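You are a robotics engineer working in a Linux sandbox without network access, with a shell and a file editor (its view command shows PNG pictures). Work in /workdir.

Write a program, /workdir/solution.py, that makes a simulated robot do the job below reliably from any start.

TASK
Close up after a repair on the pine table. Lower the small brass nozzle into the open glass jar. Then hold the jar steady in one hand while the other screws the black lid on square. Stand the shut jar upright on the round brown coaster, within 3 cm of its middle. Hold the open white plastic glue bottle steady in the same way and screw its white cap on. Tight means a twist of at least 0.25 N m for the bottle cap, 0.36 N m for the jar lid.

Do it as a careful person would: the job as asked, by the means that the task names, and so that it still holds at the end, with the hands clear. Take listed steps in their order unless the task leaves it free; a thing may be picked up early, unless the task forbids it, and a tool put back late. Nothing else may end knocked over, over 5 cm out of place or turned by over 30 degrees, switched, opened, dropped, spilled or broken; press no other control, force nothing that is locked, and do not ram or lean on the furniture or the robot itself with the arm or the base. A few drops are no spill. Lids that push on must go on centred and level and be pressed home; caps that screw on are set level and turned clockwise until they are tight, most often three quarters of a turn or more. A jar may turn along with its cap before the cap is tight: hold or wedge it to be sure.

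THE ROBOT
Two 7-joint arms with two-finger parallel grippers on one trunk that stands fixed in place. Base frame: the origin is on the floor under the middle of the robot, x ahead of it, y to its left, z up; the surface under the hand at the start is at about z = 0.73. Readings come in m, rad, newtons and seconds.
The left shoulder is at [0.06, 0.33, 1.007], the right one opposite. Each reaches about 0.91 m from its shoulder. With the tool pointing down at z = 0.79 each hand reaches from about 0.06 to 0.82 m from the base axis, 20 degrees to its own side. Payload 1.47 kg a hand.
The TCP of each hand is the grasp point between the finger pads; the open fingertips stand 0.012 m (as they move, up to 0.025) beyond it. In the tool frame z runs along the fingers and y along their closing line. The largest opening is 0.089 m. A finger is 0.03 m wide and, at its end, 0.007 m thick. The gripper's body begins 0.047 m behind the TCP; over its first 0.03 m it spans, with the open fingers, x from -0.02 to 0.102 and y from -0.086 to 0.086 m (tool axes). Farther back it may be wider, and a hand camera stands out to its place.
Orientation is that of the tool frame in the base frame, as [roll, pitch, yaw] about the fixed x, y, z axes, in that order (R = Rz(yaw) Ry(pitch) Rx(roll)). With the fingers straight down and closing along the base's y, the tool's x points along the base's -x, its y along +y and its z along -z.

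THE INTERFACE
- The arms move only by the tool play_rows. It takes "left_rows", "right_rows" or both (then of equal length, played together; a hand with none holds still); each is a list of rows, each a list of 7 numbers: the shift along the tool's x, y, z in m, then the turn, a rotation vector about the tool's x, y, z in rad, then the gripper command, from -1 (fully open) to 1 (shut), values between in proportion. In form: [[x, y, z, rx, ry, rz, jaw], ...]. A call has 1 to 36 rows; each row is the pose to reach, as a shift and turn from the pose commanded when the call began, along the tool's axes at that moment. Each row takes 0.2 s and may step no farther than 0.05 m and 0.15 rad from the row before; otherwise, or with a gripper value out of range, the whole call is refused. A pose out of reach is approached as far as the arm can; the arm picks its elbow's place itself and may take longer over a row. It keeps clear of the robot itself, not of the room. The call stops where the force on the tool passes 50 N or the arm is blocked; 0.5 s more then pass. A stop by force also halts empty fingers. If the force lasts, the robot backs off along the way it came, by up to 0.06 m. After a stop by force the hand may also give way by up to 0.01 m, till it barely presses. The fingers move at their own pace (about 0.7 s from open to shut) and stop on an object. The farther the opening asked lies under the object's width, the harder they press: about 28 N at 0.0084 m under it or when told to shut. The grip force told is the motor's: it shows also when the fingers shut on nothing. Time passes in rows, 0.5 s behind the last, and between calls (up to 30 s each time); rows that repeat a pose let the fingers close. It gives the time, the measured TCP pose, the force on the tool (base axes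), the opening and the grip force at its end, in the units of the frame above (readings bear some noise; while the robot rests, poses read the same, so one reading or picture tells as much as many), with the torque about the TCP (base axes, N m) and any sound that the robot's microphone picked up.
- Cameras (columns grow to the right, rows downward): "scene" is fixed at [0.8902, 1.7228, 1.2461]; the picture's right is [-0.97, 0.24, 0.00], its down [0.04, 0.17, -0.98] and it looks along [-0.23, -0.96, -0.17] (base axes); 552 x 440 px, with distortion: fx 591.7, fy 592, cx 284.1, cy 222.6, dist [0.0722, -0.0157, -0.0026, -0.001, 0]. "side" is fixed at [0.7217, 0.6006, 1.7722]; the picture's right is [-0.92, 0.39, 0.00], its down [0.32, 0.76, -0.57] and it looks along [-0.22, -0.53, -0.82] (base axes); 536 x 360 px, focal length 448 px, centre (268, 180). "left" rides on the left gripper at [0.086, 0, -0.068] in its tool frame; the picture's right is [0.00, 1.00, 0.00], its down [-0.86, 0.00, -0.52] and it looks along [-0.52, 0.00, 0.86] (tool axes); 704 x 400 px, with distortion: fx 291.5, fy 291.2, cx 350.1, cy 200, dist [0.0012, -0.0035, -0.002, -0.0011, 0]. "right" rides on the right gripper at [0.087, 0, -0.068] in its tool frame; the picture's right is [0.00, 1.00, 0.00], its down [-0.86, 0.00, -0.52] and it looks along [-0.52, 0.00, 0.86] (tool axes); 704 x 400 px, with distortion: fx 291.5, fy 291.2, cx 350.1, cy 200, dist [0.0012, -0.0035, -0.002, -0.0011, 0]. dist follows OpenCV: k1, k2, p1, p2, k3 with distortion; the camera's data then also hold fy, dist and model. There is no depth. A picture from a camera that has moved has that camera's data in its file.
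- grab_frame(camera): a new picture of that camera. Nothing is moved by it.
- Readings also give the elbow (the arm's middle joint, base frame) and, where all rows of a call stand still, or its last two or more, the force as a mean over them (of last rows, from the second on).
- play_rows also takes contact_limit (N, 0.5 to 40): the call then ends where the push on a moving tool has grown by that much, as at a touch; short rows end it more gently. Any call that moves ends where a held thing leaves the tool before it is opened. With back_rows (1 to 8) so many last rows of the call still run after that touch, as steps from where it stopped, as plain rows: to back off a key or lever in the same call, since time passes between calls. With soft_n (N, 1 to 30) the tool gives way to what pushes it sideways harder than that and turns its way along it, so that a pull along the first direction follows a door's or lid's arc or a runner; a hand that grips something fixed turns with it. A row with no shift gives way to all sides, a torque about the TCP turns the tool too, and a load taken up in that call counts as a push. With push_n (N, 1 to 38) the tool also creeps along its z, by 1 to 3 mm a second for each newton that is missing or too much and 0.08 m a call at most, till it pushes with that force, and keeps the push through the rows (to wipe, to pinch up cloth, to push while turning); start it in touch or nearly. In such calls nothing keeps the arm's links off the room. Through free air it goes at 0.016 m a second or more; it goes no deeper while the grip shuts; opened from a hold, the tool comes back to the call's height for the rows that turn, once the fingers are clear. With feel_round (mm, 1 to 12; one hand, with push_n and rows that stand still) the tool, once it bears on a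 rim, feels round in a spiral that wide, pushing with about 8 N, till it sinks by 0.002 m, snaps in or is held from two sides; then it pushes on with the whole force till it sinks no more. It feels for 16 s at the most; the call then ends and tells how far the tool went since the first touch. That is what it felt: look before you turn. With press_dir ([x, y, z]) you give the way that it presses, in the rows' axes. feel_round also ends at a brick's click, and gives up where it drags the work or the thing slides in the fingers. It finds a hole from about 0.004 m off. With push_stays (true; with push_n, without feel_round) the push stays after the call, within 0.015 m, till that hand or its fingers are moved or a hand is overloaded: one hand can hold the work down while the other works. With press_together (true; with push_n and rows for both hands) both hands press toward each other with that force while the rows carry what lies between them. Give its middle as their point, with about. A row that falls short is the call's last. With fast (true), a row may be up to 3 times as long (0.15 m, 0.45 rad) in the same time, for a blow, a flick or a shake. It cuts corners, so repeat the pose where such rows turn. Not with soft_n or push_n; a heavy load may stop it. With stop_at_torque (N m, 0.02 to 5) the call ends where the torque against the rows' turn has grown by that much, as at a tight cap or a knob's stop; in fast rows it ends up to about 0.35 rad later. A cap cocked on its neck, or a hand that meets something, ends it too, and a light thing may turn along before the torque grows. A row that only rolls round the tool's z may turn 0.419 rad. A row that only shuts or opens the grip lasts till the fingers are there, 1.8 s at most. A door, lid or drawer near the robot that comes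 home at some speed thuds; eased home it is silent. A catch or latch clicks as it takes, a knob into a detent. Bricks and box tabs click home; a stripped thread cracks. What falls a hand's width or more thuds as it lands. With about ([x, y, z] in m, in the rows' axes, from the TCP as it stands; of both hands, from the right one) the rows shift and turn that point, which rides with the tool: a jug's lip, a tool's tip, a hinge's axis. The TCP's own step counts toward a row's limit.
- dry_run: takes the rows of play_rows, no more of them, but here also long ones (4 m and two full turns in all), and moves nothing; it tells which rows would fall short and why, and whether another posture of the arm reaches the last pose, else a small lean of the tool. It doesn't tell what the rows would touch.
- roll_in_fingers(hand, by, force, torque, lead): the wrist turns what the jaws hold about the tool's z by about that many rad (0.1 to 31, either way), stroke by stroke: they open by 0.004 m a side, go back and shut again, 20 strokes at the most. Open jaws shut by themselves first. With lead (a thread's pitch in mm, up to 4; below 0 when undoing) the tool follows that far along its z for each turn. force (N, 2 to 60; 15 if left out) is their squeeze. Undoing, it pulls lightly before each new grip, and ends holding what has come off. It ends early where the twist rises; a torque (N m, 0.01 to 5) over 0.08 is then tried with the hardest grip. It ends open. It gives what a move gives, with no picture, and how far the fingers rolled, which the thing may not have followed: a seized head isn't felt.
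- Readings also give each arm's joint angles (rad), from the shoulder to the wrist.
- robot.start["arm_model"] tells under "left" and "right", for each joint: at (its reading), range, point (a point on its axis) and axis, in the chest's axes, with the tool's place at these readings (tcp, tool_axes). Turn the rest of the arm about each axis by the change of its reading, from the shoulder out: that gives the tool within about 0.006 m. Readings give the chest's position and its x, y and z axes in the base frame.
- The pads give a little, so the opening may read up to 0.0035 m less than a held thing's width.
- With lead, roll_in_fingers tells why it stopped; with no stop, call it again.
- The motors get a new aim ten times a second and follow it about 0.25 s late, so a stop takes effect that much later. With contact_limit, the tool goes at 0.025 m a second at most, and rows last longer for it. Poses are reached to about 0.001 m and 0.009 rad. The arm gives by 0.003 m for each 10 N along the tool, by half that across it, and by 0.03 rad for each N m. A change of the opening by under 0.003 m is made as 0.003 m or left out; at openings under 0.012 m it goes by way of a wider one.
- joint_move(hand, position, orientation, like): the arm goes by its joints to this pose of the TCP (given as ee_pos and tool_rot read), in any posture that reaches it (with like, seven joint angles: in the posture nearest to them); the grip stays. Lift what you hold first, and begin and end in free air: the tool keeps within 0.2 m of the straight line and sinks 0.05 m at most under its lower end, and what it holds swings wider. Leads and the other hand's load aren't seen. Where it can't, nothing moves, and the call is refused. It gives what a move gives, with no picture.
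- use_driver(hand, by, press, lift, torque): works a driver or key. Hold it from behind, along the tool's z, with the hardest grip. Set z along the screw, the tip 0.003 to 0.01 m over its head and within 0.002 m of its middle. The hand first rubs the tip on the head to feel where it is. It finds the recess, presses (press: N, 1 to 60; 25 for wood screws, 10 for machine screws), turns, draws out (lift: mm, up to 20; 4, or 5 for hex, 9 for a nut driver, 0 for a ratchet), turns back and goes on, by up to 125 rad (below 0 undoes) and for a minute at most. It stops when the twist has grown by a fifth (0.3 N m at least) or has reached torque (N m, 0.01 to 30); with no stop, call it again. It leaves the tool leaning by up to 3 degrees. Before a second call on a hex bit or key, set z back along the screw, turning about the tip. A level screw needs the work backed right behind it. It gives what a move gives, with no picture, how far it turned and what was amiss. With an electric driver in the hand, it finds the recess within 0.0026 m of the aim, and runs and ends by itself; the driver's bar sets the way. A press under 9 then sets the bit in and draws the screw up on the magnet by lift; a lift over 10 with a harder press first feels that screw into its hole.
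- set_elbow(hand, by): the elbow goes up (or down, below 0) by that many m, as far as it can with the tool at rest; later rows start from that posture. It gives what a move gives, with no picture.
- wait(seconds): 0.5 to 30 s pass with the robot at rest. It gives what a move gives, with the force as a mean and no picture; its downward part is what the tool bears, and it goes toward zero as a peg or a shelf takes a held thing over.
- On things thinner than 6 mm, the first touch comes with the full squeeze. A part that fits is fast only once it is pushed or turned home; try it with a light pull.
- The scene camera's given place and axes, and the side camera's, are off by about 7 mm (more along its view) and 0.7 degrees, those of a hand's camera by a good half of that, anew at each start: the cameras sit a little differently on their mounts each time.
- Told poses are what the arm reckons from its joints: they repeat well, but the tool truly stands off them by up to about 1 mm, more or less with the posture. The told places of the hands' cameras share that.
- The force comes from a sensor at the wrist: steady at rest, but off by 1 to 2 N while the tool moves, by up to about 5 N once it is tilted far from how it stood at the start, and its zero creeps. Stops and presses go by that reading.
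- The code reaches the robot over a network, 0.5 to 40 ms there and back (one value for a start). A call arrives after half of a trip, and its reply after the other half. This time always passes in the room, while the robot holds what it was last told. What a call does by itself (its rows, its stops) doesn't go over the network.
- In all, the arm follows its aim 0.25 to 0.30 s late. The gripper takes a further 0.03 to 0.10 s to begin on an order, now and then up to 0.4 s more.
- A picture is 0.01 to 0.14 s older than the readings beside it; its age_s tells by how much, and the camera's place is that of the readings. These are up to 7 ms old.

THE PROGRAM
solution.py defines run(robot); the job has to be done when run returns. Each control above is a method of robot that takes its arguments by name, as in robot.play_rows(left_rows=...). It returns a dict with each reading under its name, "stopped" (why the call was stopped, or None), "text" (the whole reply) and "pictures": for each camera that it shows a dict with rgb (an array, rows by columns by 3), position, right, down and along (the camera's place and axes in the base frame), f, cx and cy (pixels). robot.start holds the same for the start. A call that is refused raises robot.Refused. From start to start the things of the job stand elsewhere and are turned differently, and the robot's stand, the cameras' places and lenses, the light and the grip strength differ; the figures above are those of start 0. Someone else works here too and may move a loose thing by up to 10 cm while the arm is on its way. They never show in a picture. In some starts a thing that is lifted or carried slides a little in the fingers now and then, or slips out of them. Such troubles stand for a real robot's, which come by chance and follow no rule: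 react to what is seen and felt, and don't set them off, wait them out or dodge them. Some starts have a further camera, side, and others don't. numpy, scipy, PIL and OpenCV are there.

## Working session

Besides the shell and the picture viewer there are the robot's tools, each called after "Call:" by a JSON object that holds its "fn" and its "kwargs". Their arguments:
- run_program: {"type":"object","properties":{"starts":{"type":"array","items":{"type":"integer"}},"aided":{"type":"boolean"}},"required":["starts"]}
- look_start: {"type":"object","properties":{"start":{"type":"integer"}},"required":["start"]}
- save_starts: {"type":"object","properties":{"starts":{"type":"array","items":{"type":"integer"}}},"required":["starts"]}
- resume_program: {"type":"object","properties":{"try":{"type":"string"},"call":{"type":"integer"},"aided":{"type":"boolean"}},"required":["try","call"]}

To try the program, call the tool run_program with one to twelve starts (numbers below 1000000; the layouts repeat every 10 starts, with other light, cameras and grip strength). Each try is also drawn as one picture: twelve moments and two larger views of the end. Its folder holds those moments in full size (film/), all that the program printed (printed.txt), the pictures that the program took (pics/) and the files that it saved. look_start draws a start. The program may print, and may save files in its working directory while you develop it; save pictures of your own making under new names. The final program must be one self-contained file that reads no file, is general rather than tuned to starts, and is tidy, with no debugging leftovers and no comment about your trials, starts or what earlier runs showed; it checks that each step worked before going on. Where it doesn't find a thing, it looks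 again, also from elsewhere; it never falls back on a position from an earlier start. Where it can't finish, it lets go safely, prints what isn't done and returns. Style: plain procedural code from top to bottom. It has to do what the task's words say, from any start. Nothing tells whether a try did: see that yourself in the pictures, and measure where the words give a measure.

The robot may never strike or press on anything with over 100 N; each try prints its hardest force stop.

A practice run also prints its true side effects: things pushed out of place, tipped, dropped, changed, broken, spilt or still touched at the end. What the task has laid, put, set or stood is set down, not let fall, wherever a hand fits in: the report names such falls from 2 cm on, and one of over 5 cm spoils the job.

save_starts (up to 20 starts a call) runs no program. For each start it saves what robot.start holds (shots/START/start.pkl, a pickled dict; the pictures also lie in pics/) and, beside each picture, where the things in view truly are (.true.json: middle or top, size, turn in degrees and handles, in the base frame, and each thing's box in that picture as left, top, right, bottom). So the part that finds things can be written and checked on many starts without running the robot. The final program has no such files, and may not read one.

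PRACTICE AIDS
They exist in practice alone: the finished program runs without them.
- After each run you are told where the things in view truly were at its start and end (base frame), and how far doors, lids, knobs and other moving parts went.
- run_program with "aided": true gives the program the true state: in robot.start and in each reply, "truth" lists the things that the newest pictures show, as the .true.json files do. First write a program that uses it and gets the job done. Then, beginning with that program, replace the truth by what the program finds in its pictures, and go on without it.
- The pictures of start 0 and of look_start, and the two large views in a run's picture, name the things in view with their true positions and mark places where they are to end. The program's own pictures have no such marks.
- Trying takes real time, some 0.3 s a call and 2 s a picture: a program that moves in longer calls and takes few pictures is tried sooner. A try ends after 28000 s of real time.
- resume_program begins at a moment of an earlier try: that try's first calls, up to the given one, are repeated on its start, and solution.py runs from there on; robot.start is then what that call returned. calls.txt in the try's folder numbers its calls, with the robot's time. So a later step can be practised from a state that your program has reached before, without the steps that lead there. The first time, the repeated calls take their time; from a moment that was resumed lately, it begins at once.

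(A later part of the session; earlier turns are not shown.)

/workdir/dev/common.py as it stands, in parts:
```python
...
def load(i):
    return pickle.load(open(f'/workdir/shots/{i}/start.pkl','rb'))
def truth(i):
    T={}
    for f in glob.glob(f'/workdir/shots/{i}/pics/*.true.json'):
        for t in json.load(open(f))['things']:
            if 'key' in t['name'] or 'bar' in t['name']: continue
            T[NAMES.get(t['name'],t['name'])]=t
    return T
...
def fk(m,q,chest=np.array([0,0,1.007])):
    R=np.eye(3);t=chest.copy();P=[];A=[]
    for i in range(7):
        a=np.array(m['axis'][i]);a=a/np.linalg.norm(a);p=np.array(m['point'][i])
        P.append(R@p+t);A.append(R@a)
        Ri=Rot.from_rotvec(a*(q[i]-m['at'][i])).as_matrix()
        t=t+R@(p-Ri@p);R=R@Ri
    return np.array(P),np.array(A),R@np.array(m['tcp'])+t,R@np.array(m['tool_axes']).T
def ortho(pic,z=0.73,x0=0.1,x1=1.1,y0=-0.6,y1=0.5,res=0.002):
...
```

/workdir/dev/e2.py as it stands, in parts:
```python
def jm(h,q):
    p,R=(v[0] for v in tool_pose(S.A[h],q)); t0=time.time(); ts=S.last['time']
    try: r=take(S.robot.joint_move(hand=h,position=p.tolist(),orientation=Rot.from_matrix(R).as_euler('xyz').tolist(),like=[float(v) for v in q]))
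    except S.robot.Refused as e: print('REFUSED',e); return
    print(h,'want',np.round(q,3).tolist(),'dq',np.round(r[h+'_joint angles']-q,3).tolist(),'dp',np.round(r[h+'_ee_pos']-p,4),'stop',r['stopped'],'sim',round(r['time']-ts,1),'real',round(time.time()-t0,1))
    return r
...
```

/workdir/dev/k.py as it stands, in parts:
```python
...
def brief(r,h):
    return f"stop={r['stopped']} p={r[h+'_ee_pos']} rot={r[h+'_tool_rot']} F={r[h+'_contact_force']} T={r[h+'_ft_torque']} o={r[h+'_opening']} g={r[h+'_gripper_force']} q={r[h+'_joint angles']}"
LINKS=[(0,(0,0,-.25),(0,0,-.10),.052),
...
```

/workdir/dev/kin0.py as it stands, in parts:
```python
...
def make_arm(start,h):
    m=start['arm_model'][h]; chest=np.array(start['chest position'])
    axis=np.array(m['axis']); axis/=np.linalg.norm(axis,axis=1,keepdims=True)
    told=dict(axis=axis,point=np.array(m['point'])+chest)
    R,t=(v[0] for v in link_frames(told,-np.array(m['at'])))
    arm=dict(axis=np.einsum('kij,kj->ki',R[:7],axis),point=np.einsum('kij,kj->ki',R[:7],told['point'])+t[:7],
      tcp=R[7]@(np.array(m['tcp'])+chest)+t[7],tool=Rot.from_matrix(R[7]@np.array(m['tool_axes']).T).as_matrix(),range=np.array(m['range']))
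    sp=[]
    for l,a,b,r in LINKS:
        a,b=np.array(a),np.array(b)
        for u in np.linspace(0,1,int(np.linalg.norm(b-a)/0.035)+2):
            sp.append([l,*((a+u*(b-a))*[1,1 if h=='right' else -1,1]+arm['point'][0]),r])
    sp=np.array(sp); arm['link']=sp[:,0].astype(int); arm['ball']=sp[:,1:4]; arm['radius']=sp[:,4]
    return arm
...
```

View /workdir/dev/a.png

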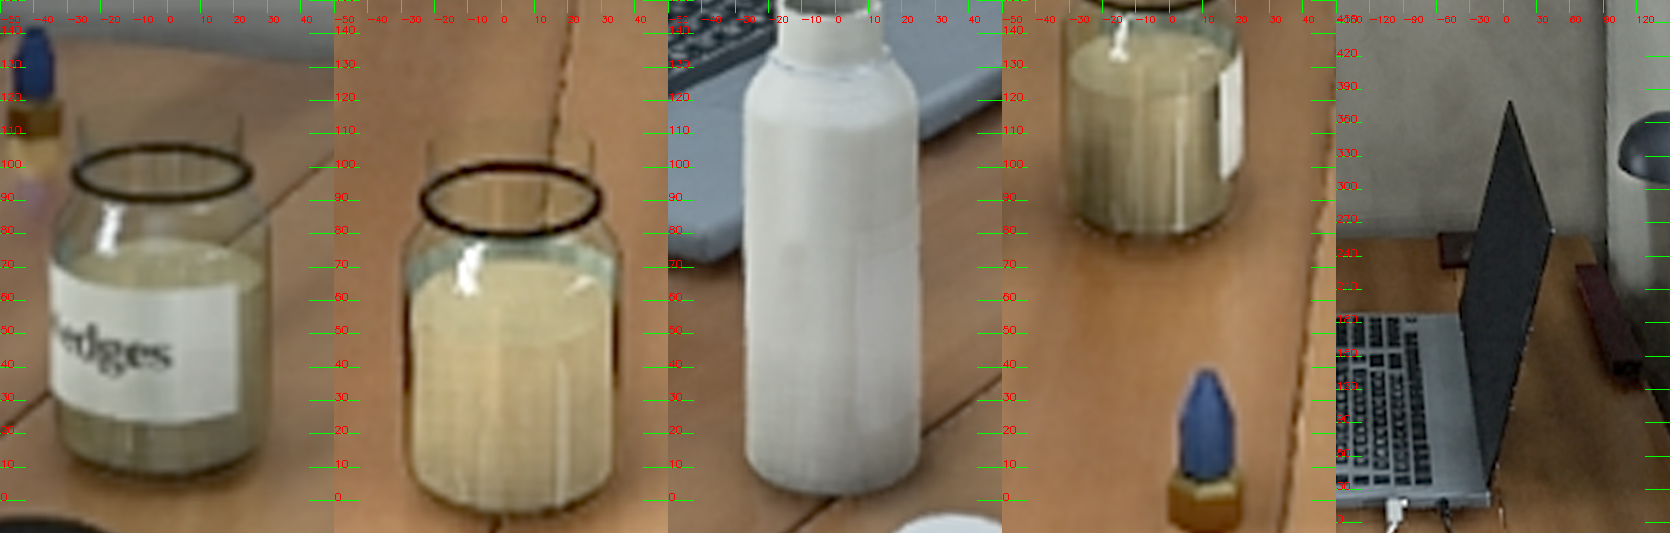

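```bash
mkdir -p /workdir/src; cd /workdir; cat > src/1_head.py <<'E'
"""Close up after a repair: nozzle into the jar, lid on, jar onto the coaster, cap on the glue bottle.

The right hand holds a vessel from the side while the left hand screws from above.
Things are found with the hand cameras, and every arm movement is first checked against a model of
the robot, the room and the things. Lengths are in m, angles in rad, places in the base frame.
"""
import math
from types import SimpleNamespace

import cv2
import numpy as np
from scipy.optimize import least_squares
from scipy.spatial.transform import Rotation

TABLE = 0.73
UP = np.array([0.0, 0.0, 1.0])
HANDS = ("left", "right")
OTHER = {"left": "right", "right": "left"}
FULL_OPENING = 0.089

# The outline of each thing as upright cylinders: (radius, top above its foot).
SHAPES = {
    "nozzle": [(0.012, 0.013), (0.007, 0.042)],
    "jar": [(0.033, 0.080), (0.028, 0.101)],
    "lid": [(0.028, 0.015)],
    "bottle": [(0.026, 0.118), (0.019, 0.141)],
    "cap": [(0.0185, 0.016)],
    "coaster": [(0.065, 0.008)],
}

# The right arm at zero joint angles as capsules, from its shoulder: (link, one end, other end, radius).
LINK_CAPSULES = [
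    (0, (0, 0, -0.25), (0, 0, -0.10), 0.052),
    (1, (0, 0, -0.10), (0, 0, 0), 0.050),
    (1, (0, -0.015, 0), (0, 0.03, 0), 0.052),
    (2, (0, 0.03, 0), (0, 0.082, 0), 0.050),
    (2, (0, 0.082, 0), (0, 0.072, 0.09), 0.046),
    (2, (0, 0.072, 0.09), (0, 0, 0.15), 0.046),
    (2, (0, 0, 0.13), (0, 0, 0.19), 0.048),
    (3, (0, 0, 0.19), (0, 0, 0.25), 0.048),
    (3, (0, 0.01, 0.25), (0.0525, 0.025, 0.293), 0.049),
    (3, (0.0525, 0.025, 0.293), (0.0525, -0.02, 0.293), 0.049),
    (4, (0.0525, -0.02, 0.293), (0.0525, -0.08, 0.293), 0.047),
    (4, (0.0525, -0.08, 0.293), (-0.02, -0.06, 0.36), 0.044),
    (4, (-0.02, -0.06, 0.36), (-0.025, 0, 0.38), 0.044),
    (4, (-0.025, 0, 0.38), (-0.025, 0, 0.46), 0.043),
    (5, (-0.025, 0, 0.46), (-0.025, 0, 0.49), 0.042),
    (5, (-0.025, 0, 0.49), (-0.025, -0.07, 0.56), 0.030),
    (5, (-0.025, -0.072, 0.56), (-0.025, -0.068, 0.6355), 0.034),
    (6, (-0.025, -0.04, 0.6355), (-0.025, 0.022, 0.6355), 0.042),
    (6, (-0.025, 0, 0.6355), (-0.101, 0, 0.6355), 0.041),
    (6, (-0.101, 0, 0.6355), (-0.101, 0, 0.73), 0.040),
]
LINK_MARGIN = 0.008

# One half of the gripper's body, its camera and its side box as balls in the tool frame: (x, y, z, radius).
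HAND_BALLS = [
    (-0.008, 0.014, -0.062, 0.016), (-0.008, 0.039, -0.062, 0.016),
    (0.017, 0.014, -0.062, 0.016), (0.017, 0.039, -0.062, 0.016),
    (0.004, 0.010, -0.088, 0.031), (0.004, 0.026, -0.088, 0.030),
    (0.001, 0.019, -0.115, 0.035), (0.0, 0.012, -0.142, 0.039),
    (-0.049, 0.009, -0.090, 0.010), (-0.049, 0.009, -0.114, 0.010), (-0.038, 0.008, -0.093, 0.012),
    (0.094, 0.005, -0.083, 0.018), (0.070, 0.0, -0.103, 0.009), (0.052, 0.0, -0.115, 0.009),
]
GRIPPER, FINGER, LOAD = 7, 8, 9


class Setback(Exception):
    """A step did not work, and may be tried again."""
E
cat > src/2_kin.py <<'E'


# ---------------------------------------------------------------- kinematics

def turn_z(angle):
    c, s = math.cos(angle), math.sin(angle)
    return np.array([[c, -s, 0], [s, c, 0], [0, 0, 1]])


def tool_frame(heading, lean=0.0):
    """Fingers down, with the camera on the side away from the heading, then leant toward the heading."""
    return turn_z(heading) @ Rotation.from_rotvec([0, -lean, 0]).as_matrix() @ np.diag([-1.0, 1.0, -1.0])


def side_frame(heading, dip):
    """Fingers along the heading and a little downward, with the camera on top."""
    return tool_frame(heading + math.pi, dip - math.pi / 2)


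def on_table(xy, height=0.0):
    return np.array([xy[0], xy[1], TABLE + height])


def fingertip(opening):
    """How far the fingertips stand beyond the TCP; they swing forward as they close."""
    return math.sqrt(0.055 ** 2 - (opening / 2 - 0.009) ** 2) - 0.030


def link_frames(arm, joints):
    """For each set of joint angles, how each link is turned and shifted from where it is at zero angles."""
    joints = np.atleast_2d(joints)
    turns, shifts = [np.tile(np.eye(3), (len(joints), 1, 1))], [np.zeros((len(joints), 3))]
    for axis, point, angle in zip(arm.axes, arm.points, joints.T):
        step = Rotation.from_rotvec(angle[:, None] * axis).as_matrix()
        shifts.append(shifts[-1] + (turns[-1] @ (point - step @ point)[..., None])[..., 0])
        turns.append(turns[-1] @ step)
    return np.stack(turns, 1), np.stack(shifts, 1)


def carried(turns, shifts, points):
    return (turns @ points[..., None])[..., 0] + shifts


def make_arm(start, hand):
    model, chest = start["arm_model"][hand], np.array(start["chest position"])
    axes = np.array(model["axis"]) / np.linalg.norm(model["axis"], axis=1, keepdims=True)
    told = SimpleNamespace(axes=axes, points=model["point"] + chest)
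    (turns,), (shifts,) = link_frames(told, -np.array(model["at"]))
    arm = SimpleNamespace(axes=carried(turns[:7], 0, axes), points=carried(turns[:7], shifts[:7], told.points),
                          tcp=turns[7] @ (model["tcp"] + chest) + shifts[7], limits=np.array(model["range"]).T,
                          tool=Rotation.from_matrix(turns[7] @ np.array(model["tool_axes"]).T).as_matrix())
    mirror = np.array([1, 1 if hand == "right" else -1, 1])
    balls = np.array([[*(centre * mirror + arm.points[0]), radius + LINK_MARGIN, link]
                      for link, a, b, radius in LINK_CAPSULES
                      for centre in np.linspace(a, b, int(math.dist(a, b) / 0.04) + 2)])
    arm.centres, arm.radii, arm.links = balls[:, :3], balls[:, 3], balls[:, 4].astype(int)
    return arm


def forward(arm, joints):
    """The TCP's places, the tool's frames and the Jacobians."""
    turns, shifts = link_frames(arm, joints)
    tcp = turns[:, 7] @ arm.tcp + shifts[:, 7]
    axes = carried(turns[:, :7], 0, arm.axes)
    levers = tcp[:, None] - carried(turns[:, :7], shifts[:, :7], arm.points)
    return tcp, turns[:, 7] @ arm.tool, np.concatenate([np.cross(axes, levers), axes], 2).transpose(0, 2, 1)


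def inverse(arm, places, frames, seeds, steps=30):
    """Joint angles for each pose, reached from its seed by least joint motion, and which of them are good."""
    joints = np.atleast_2d(seeds).astype(float)
    for _ in range(steps):
        tcp, tool, jacobian = forward(arm, joints)
        twist = Rotation.from_matrix(frames @ tool.transpose(0, 2, 1)).as_rotvec()
        error = np.concatenate([places - tcp, twist], 1)
        if np.abs(error).max() < 2e-5:
            break
        across = jacobian.transpose(0, 2, 1)
        change = (across @ np.linalg.solve(jacobian @ across + 1e-4 * np.eye(6), error[..., None]))[..., 0]
        change *= 0.4 / np.maximum(0.4, np.abs(change).max(1, keepdims=True))
        joints = np.clip(joints + change, *arm.limits)
    return joints, np.abs(error).max(1) < 5e-4


def follow(arm, joints, places, frames):
    """The joint angles along straight moves to the given poses, as play_rows would make them."""
    tcp, tool, _ = forward(arm, joints)
    twist = Rotation.from_matrix(frames @ tool.transpose(0, 2, 1)).as_rotvec()
    count = math.ceil(max(np.linalg.norm(places - tcp, axis=1).max() / 0.03, np.linalg.norm(twist, axis=1).max() / 0.2, 1))
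    track, good = [np.atleast_2d(joints)], np.ones(len(tcp), bool)
    for part in np.arange(1, count + 1) / count:
        frame = Rotation.from_rotvec(part * twist).as_matrix() @ tool
        step, reached = inverse(arm, tcp + part * (places - tcp), frame, track[-1], 6)
        good &= reached & (np.abs(step - track[-1]).max(1) < 0.4)
        track.append(step)
    return np.stack(track[1:], 1), good


def strain(arm, joints):
    """A cost that grows near joint limits and near singular postures."""
    spare = np.minimum(joints - arm.limits[0], arm.limits[1] - joints).min(1)
    weakest = np.linalg.svd(forward(arm, joints)[2], compute_uv=False)[:, -1]
    return 6 * np.maximum(0, 0.4 - spare) + 30 * np.maximum(0, 0.09 - weakest) + 100 * (spare < 0.08)


# ---------------------------------------------------------------- clearance

def hand_balls(opening, load):
    """The gripper at this opening, and what it carries, in the tool frame: (x, y, z, radius, part)."""
    pad, tip = opening / 2, fingertip(opening)
    joint = np.array([0, pad + 0.012, tip - 0.044, 0.008])
    knuckle = np.array([0, 0.049 + 0.37 * opening, -0.041 - 0.27 * opening, 0.008])
    finger = [(x, pad + 0.004, tip - 0.004, 0.004) for x in (-0.012, 0, 0.012)]
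    finger += [(x, pad + 0.006, tip - back, 0.007) for x in (-0.009, 0.009) for back in (0.016, 0.030)]
    finger += [joint + (x, 0, 0, 0) for x in (-0.007, 0.007)]
    finger += [joint + part * (knuckle - joint) for part in (0.35, 0.7, 1)] + [(knuckle + (0, 0.05, -0.08, 0.008)) / 2]
    half = np.array([[*ball, GRIPPER] for ball in HAND_BALLS] + [[*ball, FINGER] for ball in finger])
    return np.concatenate([half, half * (1, -1, 1, 1, 1), load])


def robot_balls(cell, hand, joints, opening=None, load=None):
    """Centres, radii and part numbers of the balls that stand for one arm."""
    arm = cell.arms[hand]
    tool = hand_balls(cell.now[hand + "_opening"] if opening is None else opening,
                      cell.loads[hand] if load is None else load)
    turns, shifts = link_frames(arm, joints)
    links = np.concatenate([arm.links, np.full(len(tool), 7)])
    rest = np.concatenate([arm.centres, tool[:, :3] @ arm.tool.T + arm.tcp])
    return (carried(turns[:, links], shifts[:, links], rest), np.concatenate([arm.radii, tool[:, 3]]),
            np.concatenate([arm.links, tool[:, 4].astype(int)]))


def outside(offsets):
    """The signed distance to a box, from the distances beyond each of its pairs of faces."""
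    return np.linalg.norm(np.maximum(offsets, 0), axis=-1) + np.minimum(offsets.max(-1), 0)


def ball_gaps(centres, radii, others, other_radii):
    squares = ((centres ** 2).sum(-1)[..., None] + (others ** 2).sum(-1)[..., None, :]
               - 2 * centres @ np.swapaxes(others, -1, -2))
    return (np.sqrt(np.maximum(squares, 0)) - other_radii).min(-1) - radii


def clearance(cell, hand, joints, opening=None, load=None, target=None, partner=None):
    """The smallest gap between the arm and anything else, for each posture.

    With a target, that thing is left out, and the fingers and the load may come down to the table.
    The partner is the other arm's balls; where it is left out, that arm is taken as it stands.
    """
    centres, radii, parts = robot_balls(cell, hand, joints, opening, load)
    if partner is None:
        partner = robot_balls(cell, OTHER[hand], joints_of(cell, OTHER[hand]))
    gaps = np.where(parts > 1, centres[..., 2] - TABLE, 1.0)
    if target:
        gaps = gaps + 0.05 * (parts >= FINGER)
    for middle, axes, half in cell.room.boxes:
        gaps = np.minimum(gaps, np.where(parts > 1, outside(np.abs((centres - middle) @ axes) - half), 1.0))
    for name, thing in cell.things.items():
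        if name != target:
            across = np.linalg.norm(centres[..., :2] - thing.foot[:2], axis=-1)
            for radius, top in thing.shape:
                gaps = np.minimum(gaps, outside(np.stack([across - radius, centres[..., 2] - thing.foot[2] - top], -1)))
    gaps = (gaps - radii).min(1)
    for outer, inner in ((parts >= GRIPPER, parts <= 4), ((parts == 5) | (parts == 6), parts <= 2)):
        own = ball_gaps(centres[:, outer], radii[outer], centres[:, inner], radii[inner])
        gaps = np.minimum(gaps, own.min(1) + LINK_MARGIN)
    mine, theirs = (parts < LOAD if target else parts >= 0), (partner[2] < LOAD if target else partner[2] >= 0)
    return np.minimum(gaps, ball_gaps(centres[:, mine], radii[mine], partner[0][0, theirs], partner[1][theirs]).min(1))


def joints_of(cell, hand):
    return np.array(cell.now[hand + "_joint angles"])
E
cat > dev/study.py <<'E'
import sys,time; sys.path.insert(0,'/workdir/dev')
from common import load,truth
exec(open('/workdir/src/1_head.py').read()); exec(open('/workdir/src/2_kin.py').read())
np.set_printoptions(precision=2,suppress=True,linewidth=200)
LAP={0:(.705,-.037),1:(.655,-.037),2:(.655,-.037),3:(.605,-.087),4:(.655,-.037),5:(.605,-.037),6:(.655,-.037),7:(.705,-.037),8:(.655,-.037),9:(.705,-.087)}
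def room_for(i):
    lx,ly=LAP[i%10]; I=np.eye(3); wall=ly-0.43-0.017; back=lx+0.33
    boxes=[(np.array([0.5,wall-0.5,1]),I,np.array([2,.5,2])),(np.array([back+.5-0.1,0,1]),I,np.array([.5,2,2])),
      (np.array([lx,ly,TABLE]),I,np.array([.13,.185,.019])),
      (np.array([lx+.125+.032,ly,TABLE+.135]),Rotation.from_rotvec([0,0.23,0]).as_matrix(),np.array([.008,.185,.135])),
      (np.array([lx+.35,ly+.45,TABLE]),I,np.array([.2,.25,.45])),
      (np.array([-0.04,0,0.64]),I,np.array([.2,.45,.1])),(np.array([-0.11,0,1.2]),I,np.array([.035,.035,.6]))]
    return SimpleNamespace(boxes=boxes)
def cell_for(i):
    s=load(i); T={**truth(i%10),**truth(i%10+10)}
    return SimpleNamespace(now=s,arms={h:make_arm(s,h) for h in HANDS},loads={h:np.zeros((0,5)) for h in HANDS},room=room_for(i),
      things={n:SimpleNamespace(foot=on_table(T[n]['centre']),shape=SHAPES[n]) for n in SHAPES})
if __name__=='__main__':
  rng=np.random.default_rng(0)
  far=(np.array([[[5.,5,5]]]),np.array([.01]),np.array([0]))
  for i in range(10):
    c=cell_for(i); arm=c.arms['right']; allt=dict(c.things)
    for name,h,op,keep in (('jar',0.059,0.089,['bottle','cap']),('coaster',0.067,0.078,['bottle','cap']),('bottle',0.075,0.075,[])):
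        c.things={k:allt[k] for k in keep}; out=[]
        for hd in range(-30,151,15):
            R=side_frame(math.radians(hd),math.radians(5)); p=on_table(allt[name].foot,h)-0.008*R[:,2]
            Q,ok=inverse(arm,p,R,rng.uniform(*arm.limits,(80,7))*0.8,50); Q=Q[ok]
            if not len(Q): continue
            g=clearance(c,'right',Q,op,target=name,partner=far); st=strain(arm,Q)
            m=(g>0.003)&(st<10)
            if m.any():
                k=np.argmin(st+1e3*~m+50*np.maximum(0,.008-g)); out.append(f'{hd}:{m.sum()}/{st[k]:.1f}/{Q[k,4]:.1f},{Q[k,5]:.1f}')
        print(i,name,allt[name].foot[:2],' '.join(out))
E
time python3 dev/study.py
```

```text
0 jar [0.45 0.04] -30:9/0.0/-0.8,1.1 -15:4/0.0/-2.4,2.3 0:2/1.0/-2.1,1.7 15:1/0.5/-2.7,1.8 30:2/1.6/-2.9,1.5 45:4/0.8/2.8,1.3 60:2/1.7/2.5,1.2 75:3/1.3/2.9,2.0 90:9/0.0/2.6,2.2 105:7/0.0/2.5,2.4 120:5/0.0/1.0,1.3 135:6/0.0/0.7,1.5 150:8/0.5/0.4,1.8
0 coaster [ 0.88 -0.32] 0:2/0.6/-2.8,0.5 15:1/1.0/2.7,0.8
0 bottle [0.65 0.22] 0:12/0.0/-2.3,1.3 15:11/0.0/-2.3,0.9 30:6/0.0/-2.4,0.4 45:7/0.9/-2.8,0.6 60:2/1.9/2.5,0.7 75:9/0.0/2.5,1.2 90:14/0.4/2.6,1.4
1 jar [ 0.4  -0.03] -30:3/0.9/-1.2,1.5 -15:9/1.3/-1.9,2.0 0:7/0.0/-2.6,2.3 15:2/1.3/-2.9,2.0 45:2/0.7/-2.8,1.6 60:2/1.7/-2.9,1.9 75:4/0.2/2.5,2.1 90:5/0.0/2.6,2.4 105:6/0.0/2.3,2.6 120:3/0.7/1.2,1.6 135:9/0.0/0.8,1.6
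1 coaster [ 0.68 -0.35] -30:6/0.4/-2.0,0.4 -15:3/0.0/-2.5,0.6 0:3/0.5/-2.7,1.0 15:1/1.2/2.8,1.3
1 bottle [0.59 0.23] -15:17/1.2/-2.5,1.7 0:14/0.0/-1.8,1.1 15:14/0.0/-2.5,1.2 30:6/0.0/-2.3,0.2 45:5/0.9/-2.8,0.7 60:5/0.0/2.5,0.4 75:9/0.0/2.6,1.2 90:13/0.0/0.6,0.4 105:9/0.6/2.4,1.6
2 jar [ 0.35 -0.05] -30:1/1.9/-1.4,1.8 -15:2/0.8/-2.2,2.5 0:4/0.0/-0.3,0.2 15:5/1.0/0.7,-0.2 30:5/0.3/-2.2,1.2 45:2/1.0/2.7,1.7 60:2/1.8/3.0,2.0 75:3/0.9/2.5,2.1 90:5/0.0/2.6,2.5 105:2/0.0/2.4,2.7 120:3/1.1/1.1,1.5 135:3/1.0/1.0,1.7 150:6/0.5/0.8,1.8
2 coaster [ 0.77 -0.38] -30:1/1.6/-2.0,0.4 -15:6/0.0/-2.6,0.6 0:4/1.0/-2.8,0.9
2 bottle [0.41 0.22] -30:25/1.4/-0.4,1.6 -15:9/0.0/-2.1,2.0 0:5/0.0/-1.5,1.2 15:6/0.0/-2.4,1.7 30:3/0.8/-2.5,1.3 45:1/0.9/2.8,1.2 60:8/0.5/2.7,0.9 75:3/0.0/2.4,0.5 90:9/0.1/2.7,1.6 105:10/0.0/2.1,1.6 120:11/0.0/1.2,1.1 135:15/0.0/1.9,1.9
3 jar [ 0.38 -0.14] -30:2/0.7/0.5,0.7 -15:7/0.0/-0.1,0.3 0:4/0.7/0.7,-0.0 15:4/0.9/-2.2,1.5 30:2/1.6/2.7,1.8 60:5/0.9/2.6,2.3 75:3/0.0/2.6,2.6 105:1/1.7/1.1,1.5 120:4/0.9/0.9,1.6
3 coaster [ 0.64 -0.43] -30:4/1.0/0.6,-0.7 -15:5/0.0/-2.6,0.9
3 bottle [0.34 0.22] -30:19/1.1/-0.2,1.6 -15:8/0.0/-1.9,2.1 0:3/0.0/-1.7,1.5 15:4/0.0/-2.5,1.9 30:8/0.0/-2.6,1.6 45:7/0.9/2.8,1.4 60:5/1.0/2.7,0.9 75:6/0.0/2.5,0.7 90:7/0.6/2.8,1.6 105:9/0.0/2.5,1.8 120:13/0.0/1.4,1.1 135:14/0.0/1.7,1.8 150:9/0.1/1.4,1.8
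4 jar [ 0.44 -0.21] -30:1/1.1/-2.2,2.3 -15:3/1.0/0.9,-0.1 0:3/0.3/-2.1,1.2 15:6/0.8/-2.4,1.4 30:2/0.9/-2.5,1.7 45:6/0.6/-2.7,2.2 60:4/0.0/2.5,2.4 150:2/1.3/0.7,2.2
4 coaster [ 0.82 -0.39] -30:3/1.5/-2.2,0.8 -15:3/1.7/-2.7,0.8 0:1/1.4/-2.9,0.8
4 bottle [0.27 0.13] -30:5/0.0/-1.3,2.1 -15:11/0.0/-2.5,2.7 0:4/0.0/-2.5,2.5 15:8/0.0/-2.2,2.1 30:9/0.7/-2.7,2.1 45:7/0.8/2.6,1.6 60:4/0.5/2.7,1.3 90:4/0.5/2.7,1.8 105:3/0.0/2.5,2.0 120:8/0.0/2.3,2.2 135:9/0.0/2.1,2.3 150:12/0.0/-0.0,1.1
5 jar [ 0.37 -0.07] -30:6/1.8/-1.4,1.8 -15:1/1.2/0.6,0.5 0:2/0.9/-0.6,0.1 15:7/1.4/-2.5,2.0 30:3/0.3/-2.3,1.2 45:1/0.8/-2.7,1.7 60:2/1.0/2.8,2.0 75:2/0.2/2.6,2.2 90:4/0.0/2.5,2.5 105:4/0.2/2.4,2.7 120:3/1.4/1.2,1.7
5 coaster [ 0.69 -0.34] -30:6/0.8/-2.4,1.4 -15:5/0.0/-2.5,0.9 0:1/0.8/-2.8,1.0 15:3/1.0/2.8,1.3
5 bottle [0.4  0.23] -15:9/0.0/-1.0,1.3 0:6/0.0/-1.6,1.3 15:6/0.0/-2.3,1.6 30:6/0.0/-2.5,1.4 45:3/1.1/-2.8,1.2 60:2/0.9/2.8,1.0 75:5/0.0/2.5,0.7 90:5/0.7/2.4,1.3 105:13/0.0/2.3,1.7 120:7/0.0/0.4,0.7 135:13/0.0/1.6,1.8
6 jar [ 0.44 -0.12] -30:9/1.0/-1.1,0.9 -15:1/1.6/-2.1,2.0 0:5/0.6/-2.6,2.0 15:5/0.0/-2.3,1.2 30:2/1.1/2.8,1.7 45:3/0.4/-2.6,1.7 60:5/0.2/2.7,2.1 75:4/1.3/2.1,2.1 90:3/0.6/2.2,2.5 105:3/0.5/2.3,2.8 120:6/1.3/1.3,2.0
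6 coaster [ 0.75 -0.35] -30:4/0.3/-2.5,1.3 -15:1/1.6/-2.8,1.1 0:2/1.4/-2.9,1.0
6 bottle [0.41 0.18] -30:15/0.0/-1.1,1.7 -15:6/0.0/-1.0,1.2 0:8/0.0/-1.9,1.6 15:5/0.0/-2.3,1.6 30:4/0.9/-2.8,1.6 45:4/0.6/2.8,1.2 60:5/0.2/2.7,0.8 75:1/1.3/2.9,1.5 90:6/0.0/2.6,1.7 105:11/0.0/2.4,1.9 120:13/0.0/0.9,0.9 135:6/0.0/1.0,1.5 150:8/2.1/0.7,1.8
7 jar [ 0.42 -0.23] -30:1/1.6/-2.1,2.3 -15:5/0.5/0.9,-0.0 15:3/1.3/-2.5,1.7 30:3/1.3/-2.6,1.9 45:5/0.8/2.7,2.3 150:2/1.1/0.6,2.1
7 coaster [ 0.88 -0.42] -30:4/0.9/-2.2,0.7
7 bottle [0.48 0.28] -15:26/1.7/-2.5,1.8 0:16/0.0/-0.8,0.8 15:4/0.0/-2.5,1.5 30:7/0.0/-2.5,1.1 45:7/0.0/-2.6,0.7 60:6/0.8/2.8,0.8 75:7/0.0/2.2,0.3 90:10/0.0/2.5,1.4 105:10/0.0/1.1,0.7 120:11/0.5/2.1,1.7
8 jar [ 0.46 -0.21] -30:2/0.6/-2.3,2.3 -15:1/1.8/-2.4,2.0 0:4/0.0/-2.2,1.0 15:3/0.5/-2.5,1.4 30:6/0.5/-2.5,1.6 45:5/0.5/-2.7,2.1 60:1/0.8/2.3,2.2 150:2/0.7/0.7,2.3
8 coaster [ 0.82 -0.29] 0:3/0.6/-2.7,0.6 15:3/1.5/2.9,1.0 30:3/0.2/2.7,1.2
8 bottle [0.27 0.1 ] -30:11/0.0/-1.0,1.8 -15:7/0.0/-2.3,2.7 0:8/0.0/-2.2,2.4 15:15/0.0/-2.5,2.3 30:10/0.7/-2.4,1.9 45:4/0.4/2.7,1.7 60:2/1.6/2.7,1.4 75:1/1.4/2.6,1.4 90:3/0.4/2.6,1.8 105:6/0.8/2.8,2.3 120:10/0.0/2.5,2.4 135:8/0.0/0.9,1.1 150:7/0.0/0.8,1.4
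9 jar [ 0.33 -0.27] -30:8/0.6/1.1,0.9 -15:4/1.1/-1.5,1.3 135:3/0.0/1.0,2.7 150:6/0.2/0.8,2.4
9 coaster [ 0.87 -0.45] -30:3/1.4/-2.3,0.7 -15:3/0.0/-2.6,0.5
9 bottle [0.51 0.23] -15:18/0.0/-2.0,1.7 0:13/0.0/-1.5,1.0 15:12/0.0/-2.2,1.2 30:7/0.1/-2.2,0.2 45:4/0.5/-2.7,0.8 60:8/0.0/2.7,0.6 75:8/1.0/2.5,1.1 90:17/0.0/2.4,1.4 105:8/0.0/1.6,1.2 120:6/0.3/1.7,1.6
real	0m34.576s
user	0m22.918s
sys	0m0.387s
```

```bash
cd /workdir; cat > src/3_plan.py <<'E'


# ---------------------------------------------------------------- planning

LEVERS = np.array([0.7, 0.7, 0.5, 0.55, 0.27, 0.27, 0.11])
WORK_GAP = 0.003
TRAVEL_GAP = 0.02
TRAVEL_HEIGHT = 0.15
NO_LOAD = np.zeros((0, 5))
NO_PARTNER = (np.array([[[0.0, 0.0, -5.0]]]), np.zeros(1), np.zeros(1, int))


def postures(cell, hand, poses, approach=(), tries=600, **scene):
    """Clear postures for the given poses (place, frame, cost), the best first.

    The approach lists straight steps back from the pose, each as (along the tool's heading, upward).
    Each result holds the joint angles along the way back, and the places that the steps lead to.
    """
    arm, now = cell.arms[hand], joints_of(cell, hand)
    places, frames, costs = (np.array(column) for column in zip(*poses))
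    index = np.arange(max(tries, 4 * len(poses))) % len(poses)
    seeds = np.where(cell.random.random((len(index), 1)) < 0.4, now + cell.random.normal(0, 0.6, (len(index), 7)),
                     0.8 * cell.random.uniform(*arm.limits, (len(index), 7)))
    joints, good = inverse(arm, places[index], frames[index], np.clip(seeds, *arm.limits))
    good[good] = strain(arm, joints[good]) < 50
    joints, index = joints[good], index[good]
    gaps = clearance(cell, hand, joints, **scene) if len(joints) else np.zeros(0)
    good = gaps > WORK_GAP
    track, index, gaps = joints[good, None], index[good], gaps[good]
    stops = places[index, None]
    for back, rise in approach:
        if not len(track):
            break
        ahead = frames[index, :, 2] * (1, 1, 0)
        goal = stops[:, -1] - back * ahead + rise * UP
        steps, good = follow(arm, track[:, -1], goal, frames[index])
        gaps = np.minimum(gaps, clearance(cell, hand, steps.reshape(-1, 7), **scene).reshape(len(steps), -1).min(1))
        good &= (gaps > WORK_GAP) & (strain(arm, steps[:, -1]) < 50)
        track, stops = np.concatenate([track, steps], 1)[good], np.concatenate([stops, goal[:, None]], 1)[good]
        index, gaps = index[good], gaps[good]
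    if not len(track):
        return []
    total = (costs[index] + (strain(arm, track[:, 0]) + strain(arm, track[:, -1])) / 2
             + 150 * np.maximum(0, 0.018 - gaps) + 0.5 * np.linalg.norm((track[:, -1] - now) * LEVERS ** 0.5, axis=1))
    return [SimpleNamespace(index=index[k], frame=frames[index[k]], stops=stops[k], track=track[k], cost=total[k])
            for k in np.argsort(total)]


def between(a, b, step=0.02):
    """Postures from a to b, so close that no part of the arm moves farther than the step between two."""
    return np.linspace(a, b, math.ceil(np.abs(b - a) @ LEVERS / step) + 2)


def free_route(cell, hand, goal, rounds):
    """Postures to pass on a way through free air, well above the things; None where none is found."""
    arm, start = cell.arms[hand], joints_of(cell, hand)
    partner = robot_balls(cell, OTHER[hand], joints_of(cell, OTHER[hand]))

    def measure(joints):
        centres, radii, parts = robot_balls(cell, hand, joints)
        height = (centres[..., 2] - radii)[:, parts > 2].min(1) - TABLE
        return np.stack([clearance(cell, hand, joints, partner=partner) - TRAVEL_GAP, (height - TRAVEL_HEIGHT) / 4], 1)

    ends = np.array([start, goal])
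    slack = np.minimum(measure(ends), 0) - 0.002

    def clear(a, b):
        path = between(a, b)
        away = np.abs(path[:, None] - ends) @ LEVERS
        needed = np.minimum((slack + 0.01 * np.maximum(0, away - 0.3)[..., None]).min(1), 0)
        return all((measure(path[part]) >= needed[part]).all() for part in (slice(None, None, 6), slice(None)))

    def branch(tree, k):
        return [tree[k][0]] + (branch(tree, tree[k][1]) if k else [])

    route, trees = [start, goal] if clear(start, goal) else None, ([(start, 0)], [(goal, 0)])
    for count in range(0 if route else rounds):
        mine, theirs = trees[count % 2], trees[1 - count % 2]
        aim = np.clip(start + cell.random.random() * (goal - start) + cell.random.normal(0, 0.3 + count / rounds, 7),
                      arm.limits[0] + 0.1, arm.limits[1] - 0.1)
        near = int(np.argmin([np.abs(node - aim) @ LEVERS for node, _ in mine]))
        aim = mine[near][0] + (aim - mine[near][0]) * min(1, 0.7 / (np.abs(aim - mine[near][0]) @ LEVERS))
        if clear(mine[near][0], aim):
            mine.append((aim, near))
            far = int(np.argmin([np.abs(node - aim) @ LEVERS for node, _ in theirs]))
            if clear(aim, theirs[far][0]):
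                route = branch(mine, len(mine) - 1)[::-1] + branch(theirs, far)
                route = route[::-1] if count % 2 else route
                break
    if route is None:
        return None
    short = [0]
    while short[-1] < len(route) - 1:
        short.append(next((k for k in range(len(route) - 1, short[-1] + 1, -1) if clear(route[short[-1]], route[k])),
                          short[-1] + 1))
    return [stop for a, b in zip(short, short[1:]) for stop in split_swing(arm, route[a], route[b])]


def split_swing(arm, a, b):
    """Cuts a joint move into pieces whose tool paths joint_move accepts."""
    tcp = forward(arm, np.linspace(a, b, 15))[0]
    swing = np.linalg.norm(tcp - np.linspace(tcp[0], tcp[-1], 15), axis=1).max()
    if swing < 0.12 and tcp[:, 2].min() > min(tcp[0, 2], tcp[-1, 2]) - 0.03:
        return [b]
    return split_swing(arm, a, (a + b) / 2) + split_swing(arm, (a + b) / 2, b)


def level_route(cell, hand, start, goal, foot, rounds, **scene):
    """Postures that carry a thing upright and low from one posture to another; None where none is found.

    The foot is the middle of the thing's underside in the tool frame.
    """
    arm = cell.arms[hand]
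    tcp, tool, _ = forward(arm, np.array([start, goal]))
    first, last = tcp + tool @ foot
    upward = tool[0].T @ UP
    for count in range(rounds):
        corner = (first + last) / 2 + min(count, 4) * cell.random.normal(0, 0.03, 3) * (1, 1, 0)
        legs = np.array([math.dist(first, corner), math.dist(corner, last)]) + 1e-6
        pieces = math.ceil(max(legs.sum() / 0.09, np.abs(goal - start).max() / 0.35, 1))
        part = np.linspace(0, 1, pieces + 1)
        feet = np.stack([np.interp(part, [0, legs[0] / legs.sum(), 1], axis) for axis in zip(first, corner, last)], 1)
        seeds = start + part[:, None] * (goal - start)
        seeds += np.sin(math.pi * part)[:, None] * cell.random.normal(0, 0.08 * min(count, 5), 7)
        frames = forward(arm, seeds)[1]
        tipped = np.cross(frames @ upward, UP)
        tipped *= (np.arccos(np.clip(frames @ upward @ UP, -1, 1)) / (np.linalg.norm(tipped, axis=1) + 1e-9))[:, None]
        frames = Rotation.from_rotvec(tipped).as_matrix() @ frames
        stops, good = inverse(arm, feet - frames @ foot, frames, np.clip(seeds, *arm.limits), 12)
        if not good.all() or np.abs(np.diff(stops, axis=0)).max() > 0.7 or strain(arm, stops[1:]).max() > 50:
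            continue
        path = np.concatenate([between(a, b) for a, b in zip(stops, stops[1:])])
        tcp, tool, _ = forward(arm, path)
        gaps = clearance(cell, hand, path, **scene)
        level = (tool @ upward @ UP).min() > math.cos(0.1)
        sag = min(first[2], last[2]) - (tcp + tool @ foot)[:, 2].min()
        if level and sag < 0.008 and gaps.min() > min(0.008, gaps[0] - 0.001, gaps[-1] - 0.001):
            return list(stops[1:])
    return None
E
cat > src/4_move.py <<'E'


# ---------------------------------------------------------------- moving

def note(cell, reply):
    cell.now.update(reply)
    return reply


def pose_of(cell, hand):
    return np.array(cell.now[hand + "_ee_pos"]), Rotation.from_euler("xyz", cell.now[hand + "_tool_rot"]).as_matrix()


def play(cell, hand, steps, **options):
    """Plays rows (shift and turn in the tool's axes) with the grip as it is."""
    jaw = float(np.clip(1 - 2 * cell.grips[hand] / FULL_OPENING, -1, 1))
    rows = [[*map(float, step), jaw] for step in steps]
    return note(cell, cell.robot.play_rows(**{hand + "_rows": rows}, **options))


def set_grip(cell, hand, opening):
    """Asks for an opening, waits for the fingers and returns the opening that they have."""
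    cell.grips[hand] = opening
    for _ in range(4):
        before = cell.now[hand + "_opening"]
        reply = play(cell, hand, [np.zeros(6)])
        after = reply[hand + "_opening"]
        if abs(after - opening) < 0.0032 or (after > opening and reply[hand + "_gripper_force"] > 12) or abs(after - before) < 3e-4:
            break
    return after


def slide(cell, hand, place, frame=None, step=0.025, **options):
    """Moves the tool straight to a pose; returns why it was stopped, or None."""
    here, tool = pose_of(cell, hand)
    twist = np.zeros(3) if frame is None else Rotation.from_matrix(tool.T @ frame).as_rotvec()
    change = np.concatenate([tool.T @ (place - here), twist])
    count = min(36, math.ceil(max(np.linalg.norm(change[:3]) / step, np.linalg.norm(twist) / 0.12, 1)))
    return play(cell, hand, np.arange(1, count + 1)[:, None] / count * change, **options)["stopped"]


def slide_to(cell, hand, place, frame=None, **options):
    """A straight move that has to arrive."""
    stopped = slide(cell, hand, place, frame, **options)
    short = math.dist(pose_of(cell, hand)[0], place)
    if stopped or short > 0.004:
        raise Setback(f"the {hand} hand stayed {short:.3f} m short of its aim ({stopped or 'no stop was told'})")


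def settle(cell, hand, place, frame):
    """Takes out what is left of the pose's error."""
    for _ in range(3):
        here, tool = pose_of(cell, hand)
        if math.dist(here, place) < 0.0004 and Rotation.from_matrix(tool.T @ frame).magnitude() < 0.005:
            return
        slide_to(cell, hand, place, frame)


def pass_through(cell, hand, route):
    for joints in route:
        (tcp,), (tool,), _ = forward(cell.arms[hand], joints)
        try:
            reply = note(cell, cell.robot.joint_move(hand=hand, position=tcp.tolist(), like=joints.tolist(),
                                                     orientation=Rotation.from_matrix(tool).as_euler("xyz").tolist()))
        except cell.robot.Refused as refusal:
            raise Setback(f"a move of the {hand} arm was refused ({refusal})")
        if reply["stopped"]:
            raise Setback(f"the {hand} arm was stopped on its way ({reply['stopped']})")
        if np.abs(joints_of(cell, hand) - joints).max() > 0.25:
            raise Setback(f"the {hand} arm came into another posture than planned")


def travel(cell, hand, options):
    """Goes through free air to the outer end of the best option that has a route, and returns that option."""
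    for rounds, count in ((0, 1), (40, 4), (250, 3)):
        for option in options[:count]:
            route = free_route(cell, hand, option.track[-1], rounds)
            if route:
                pass_through(cell, hand, route)
                return option
    raise Setback(f"no clear way was found for the {hand} arm")


def park(cell, hand):
    """Takes the hand out of the other's way, up on its own side."""
    side = 1 if hand == "left" else -1
    if cell.parked[hand] is not None and np.abs(cell.parked[hand] - joints_of(cell, hand)).max() < 0.02:
        return
    poses = [(on_table((x, side * y), 0.31), tool_frame(heading), 8 * (0.45 - y) + 5 * (x - 0.3))
             for x in (0.3, 0.38) for y in (0.45, 0.38, 0.31, 0.24) for heading in np.radians([-90, -45, 0, 45, 90, 180])]
    travel(cell, hand, postures(cell, hand, poses, tries=300))
    cell.parked[hand] = joints_of(cell, hand)
E
cat > dev/t1.py <<'E'

import pickle, time
def dbg(cell,tag,*hands):
    r=cell.now
    for h in hands: print(f"[{r['time']:.0f}s] {tag} {h[0]} p={r[h+'_ee_pos']} F={r[h+'_contact_force']} T={r[h+'_ft_torque']} o={r[h+'_opening']} g={r[h+'_gripper_force']} stop={r['stopped']}")
def snap(cell,cam,tag):
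    r=cell.robot.grab_frame(camera=cam)
    cell.shots.append(dict(tag=tag,cam=cam,pic=r['pictures'][cam],truth=r.get('truth'),state={k:v for k,v in cell.now.items() if k not in('pictures','truth','arm_model','text')}))
    pickle.dump(cell.shots,open('shots.pkl','wb'))
    return r
NAMES={'spray nozzle':'nozzle','jar of fittings':'jar','coaster':'coaster','wood glue bottle':'bottle','bottle cap':'cap','jar lid':'lid'}
def tr(r): return {NAMES[t['name']]:t for t in r['truth'] if t['name'] in NAMES}
def true_room(lx,ly):
    I=np.eye(3); wall=ly-0.43-0.017; back=lx+0.33
    return SimpleNamespace(boxes=[(np.array([0.5,wall-0.5,1]),I,np.array([2,.5,2])),(np.array([back+.5-0.1,0,1]),I,np.array([.5,2,2])),
      (np.array([lx,ly,TABLE]),I,np.array([.13,.185,.019])),
      (np.array([lx+.125+.032,ly,TABLE+.135]),Rotation.from_rotvec([0,0.23,0]).as_matrix(),np.array([.008,.185,.135])),
      (np.array([lx+.35,ly+.45,TABLE]),I,np.array([.2,.25,.45])),
      (np.array([-0.04,0,0.64]),I,np.array([.2,.45,.1])),(np.array([-0.11,0,1.2]),I,np.array([.035,.035,.6]))])
def top_poses(foot,rise):
    return [(foot+rise*UP,tool_frame(a),0.0) for a in np.radians(np.arange(0,360,15))]
def run(robot):
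    cell=SimpleNamespace(robot=robot,now=dict(robot.start),arms={h:make_arm(robot.start,h) for h in HANDS},loads={h:NO_LOAD for h in HANDS},
       grips={h:FULL_OPENING for h in HANDS},parked={h:None for h in HANDS},random=np.random.default_rng(0),room=true_room(.705,-.037),shots=[])
    cell.things={n:SimpleNamespace(foot=on_table(t['centre']),shape=SHAPES[n]) for n,t in tr(robot.start).items()}
    T=cell.things
    t0=time.process_time(); park(cell,'left'); dbg(cell,'park','left'); print('cpu',time.process_time()-t0)
    # views of the jar for calibration
    for hd,h,lean in ((0,.19,0),(90,.19,0),(180,.19,0),(180,.13,0),(270,.15,0),(0,.15,.5)):
        R=tool_frame(math.radians(hd),lean); p=T['jar'].foot+0.08*UP-(h-0.08)*R[:,2]
        t0=time.process_time(); travel(cell,'right',postures(cell,'right',[(p,R,0)],tries=150)); print('cpu',time.process_time()-t0)
        snap(cell,'right',f'jar{hd}')
    dbg(cell,'views','right')
    o=travel(cell,'right',postures(cell,'right',top_poses(T['nozzle'].foot,0.045),[(0,.06),(0,.08)],opening=0.04,target='nozzle'))
    set_grip(cell,'right',0.04); snap(cell,'right','nozzle_hi')
    slide_to(cell,'right',o.stops[1],o.frame); snap(cell,'right','nozzle_lo')
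    slide_to(cell,'right',o.stops[0],o.frame,contact_limit=5); dbg(cell,'down','right')
    print(set_grip(cell,'right',0.0)); dbg(cell,'grip','right'); snap(cell,'right','nozzle_held0')
    slide_to(cell,'right',o.stops[2],o.frame); snap(cell,'right','nozzle_held'); dbg(cell,'up','right')
    del T['nozzle']
    o=travel(cell,'right',postures(cell,'right',top_poses(T['jar'].foot,0.07),[(0,.085),(0,.03)],target='jar'))
    slide_to(cell,'right',o.stops[1],o.frame); settle(cell,'right',o.stops[1],o.frame); snap(cell,'right','over_jar'); dbg(cell,'over','right')
    print(slide(cell,'right',o.stops[0],o.frame,step=0.004,contact_limit=3)); dbg(cell,'in','right')
    print(tr(snap(cell,'right','in_jar'))); snap(cell,'scene','in_jar')
    print(set_grip(cell,'right',cell.now['right_opening']+0.004)); dbg(cell,'open','right'); print(cell.now['text'][-200:])
    print(tr(snap(cell,'right','released')))
    slide(cell,'right',o.stops[1],o.frame,step=0.01); dbg(cell,'out','right')
    print(tr(snap(cell,'right','out')))
    slide_to(cell,'right',o.stops[2],o.frame); set_grip(cell,'right',FULL_OPENING); snap(cell,'right','out2')
E
cat src/[1-4]*.py dev/t1.py > solution.py
```

```text
(no output)
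```

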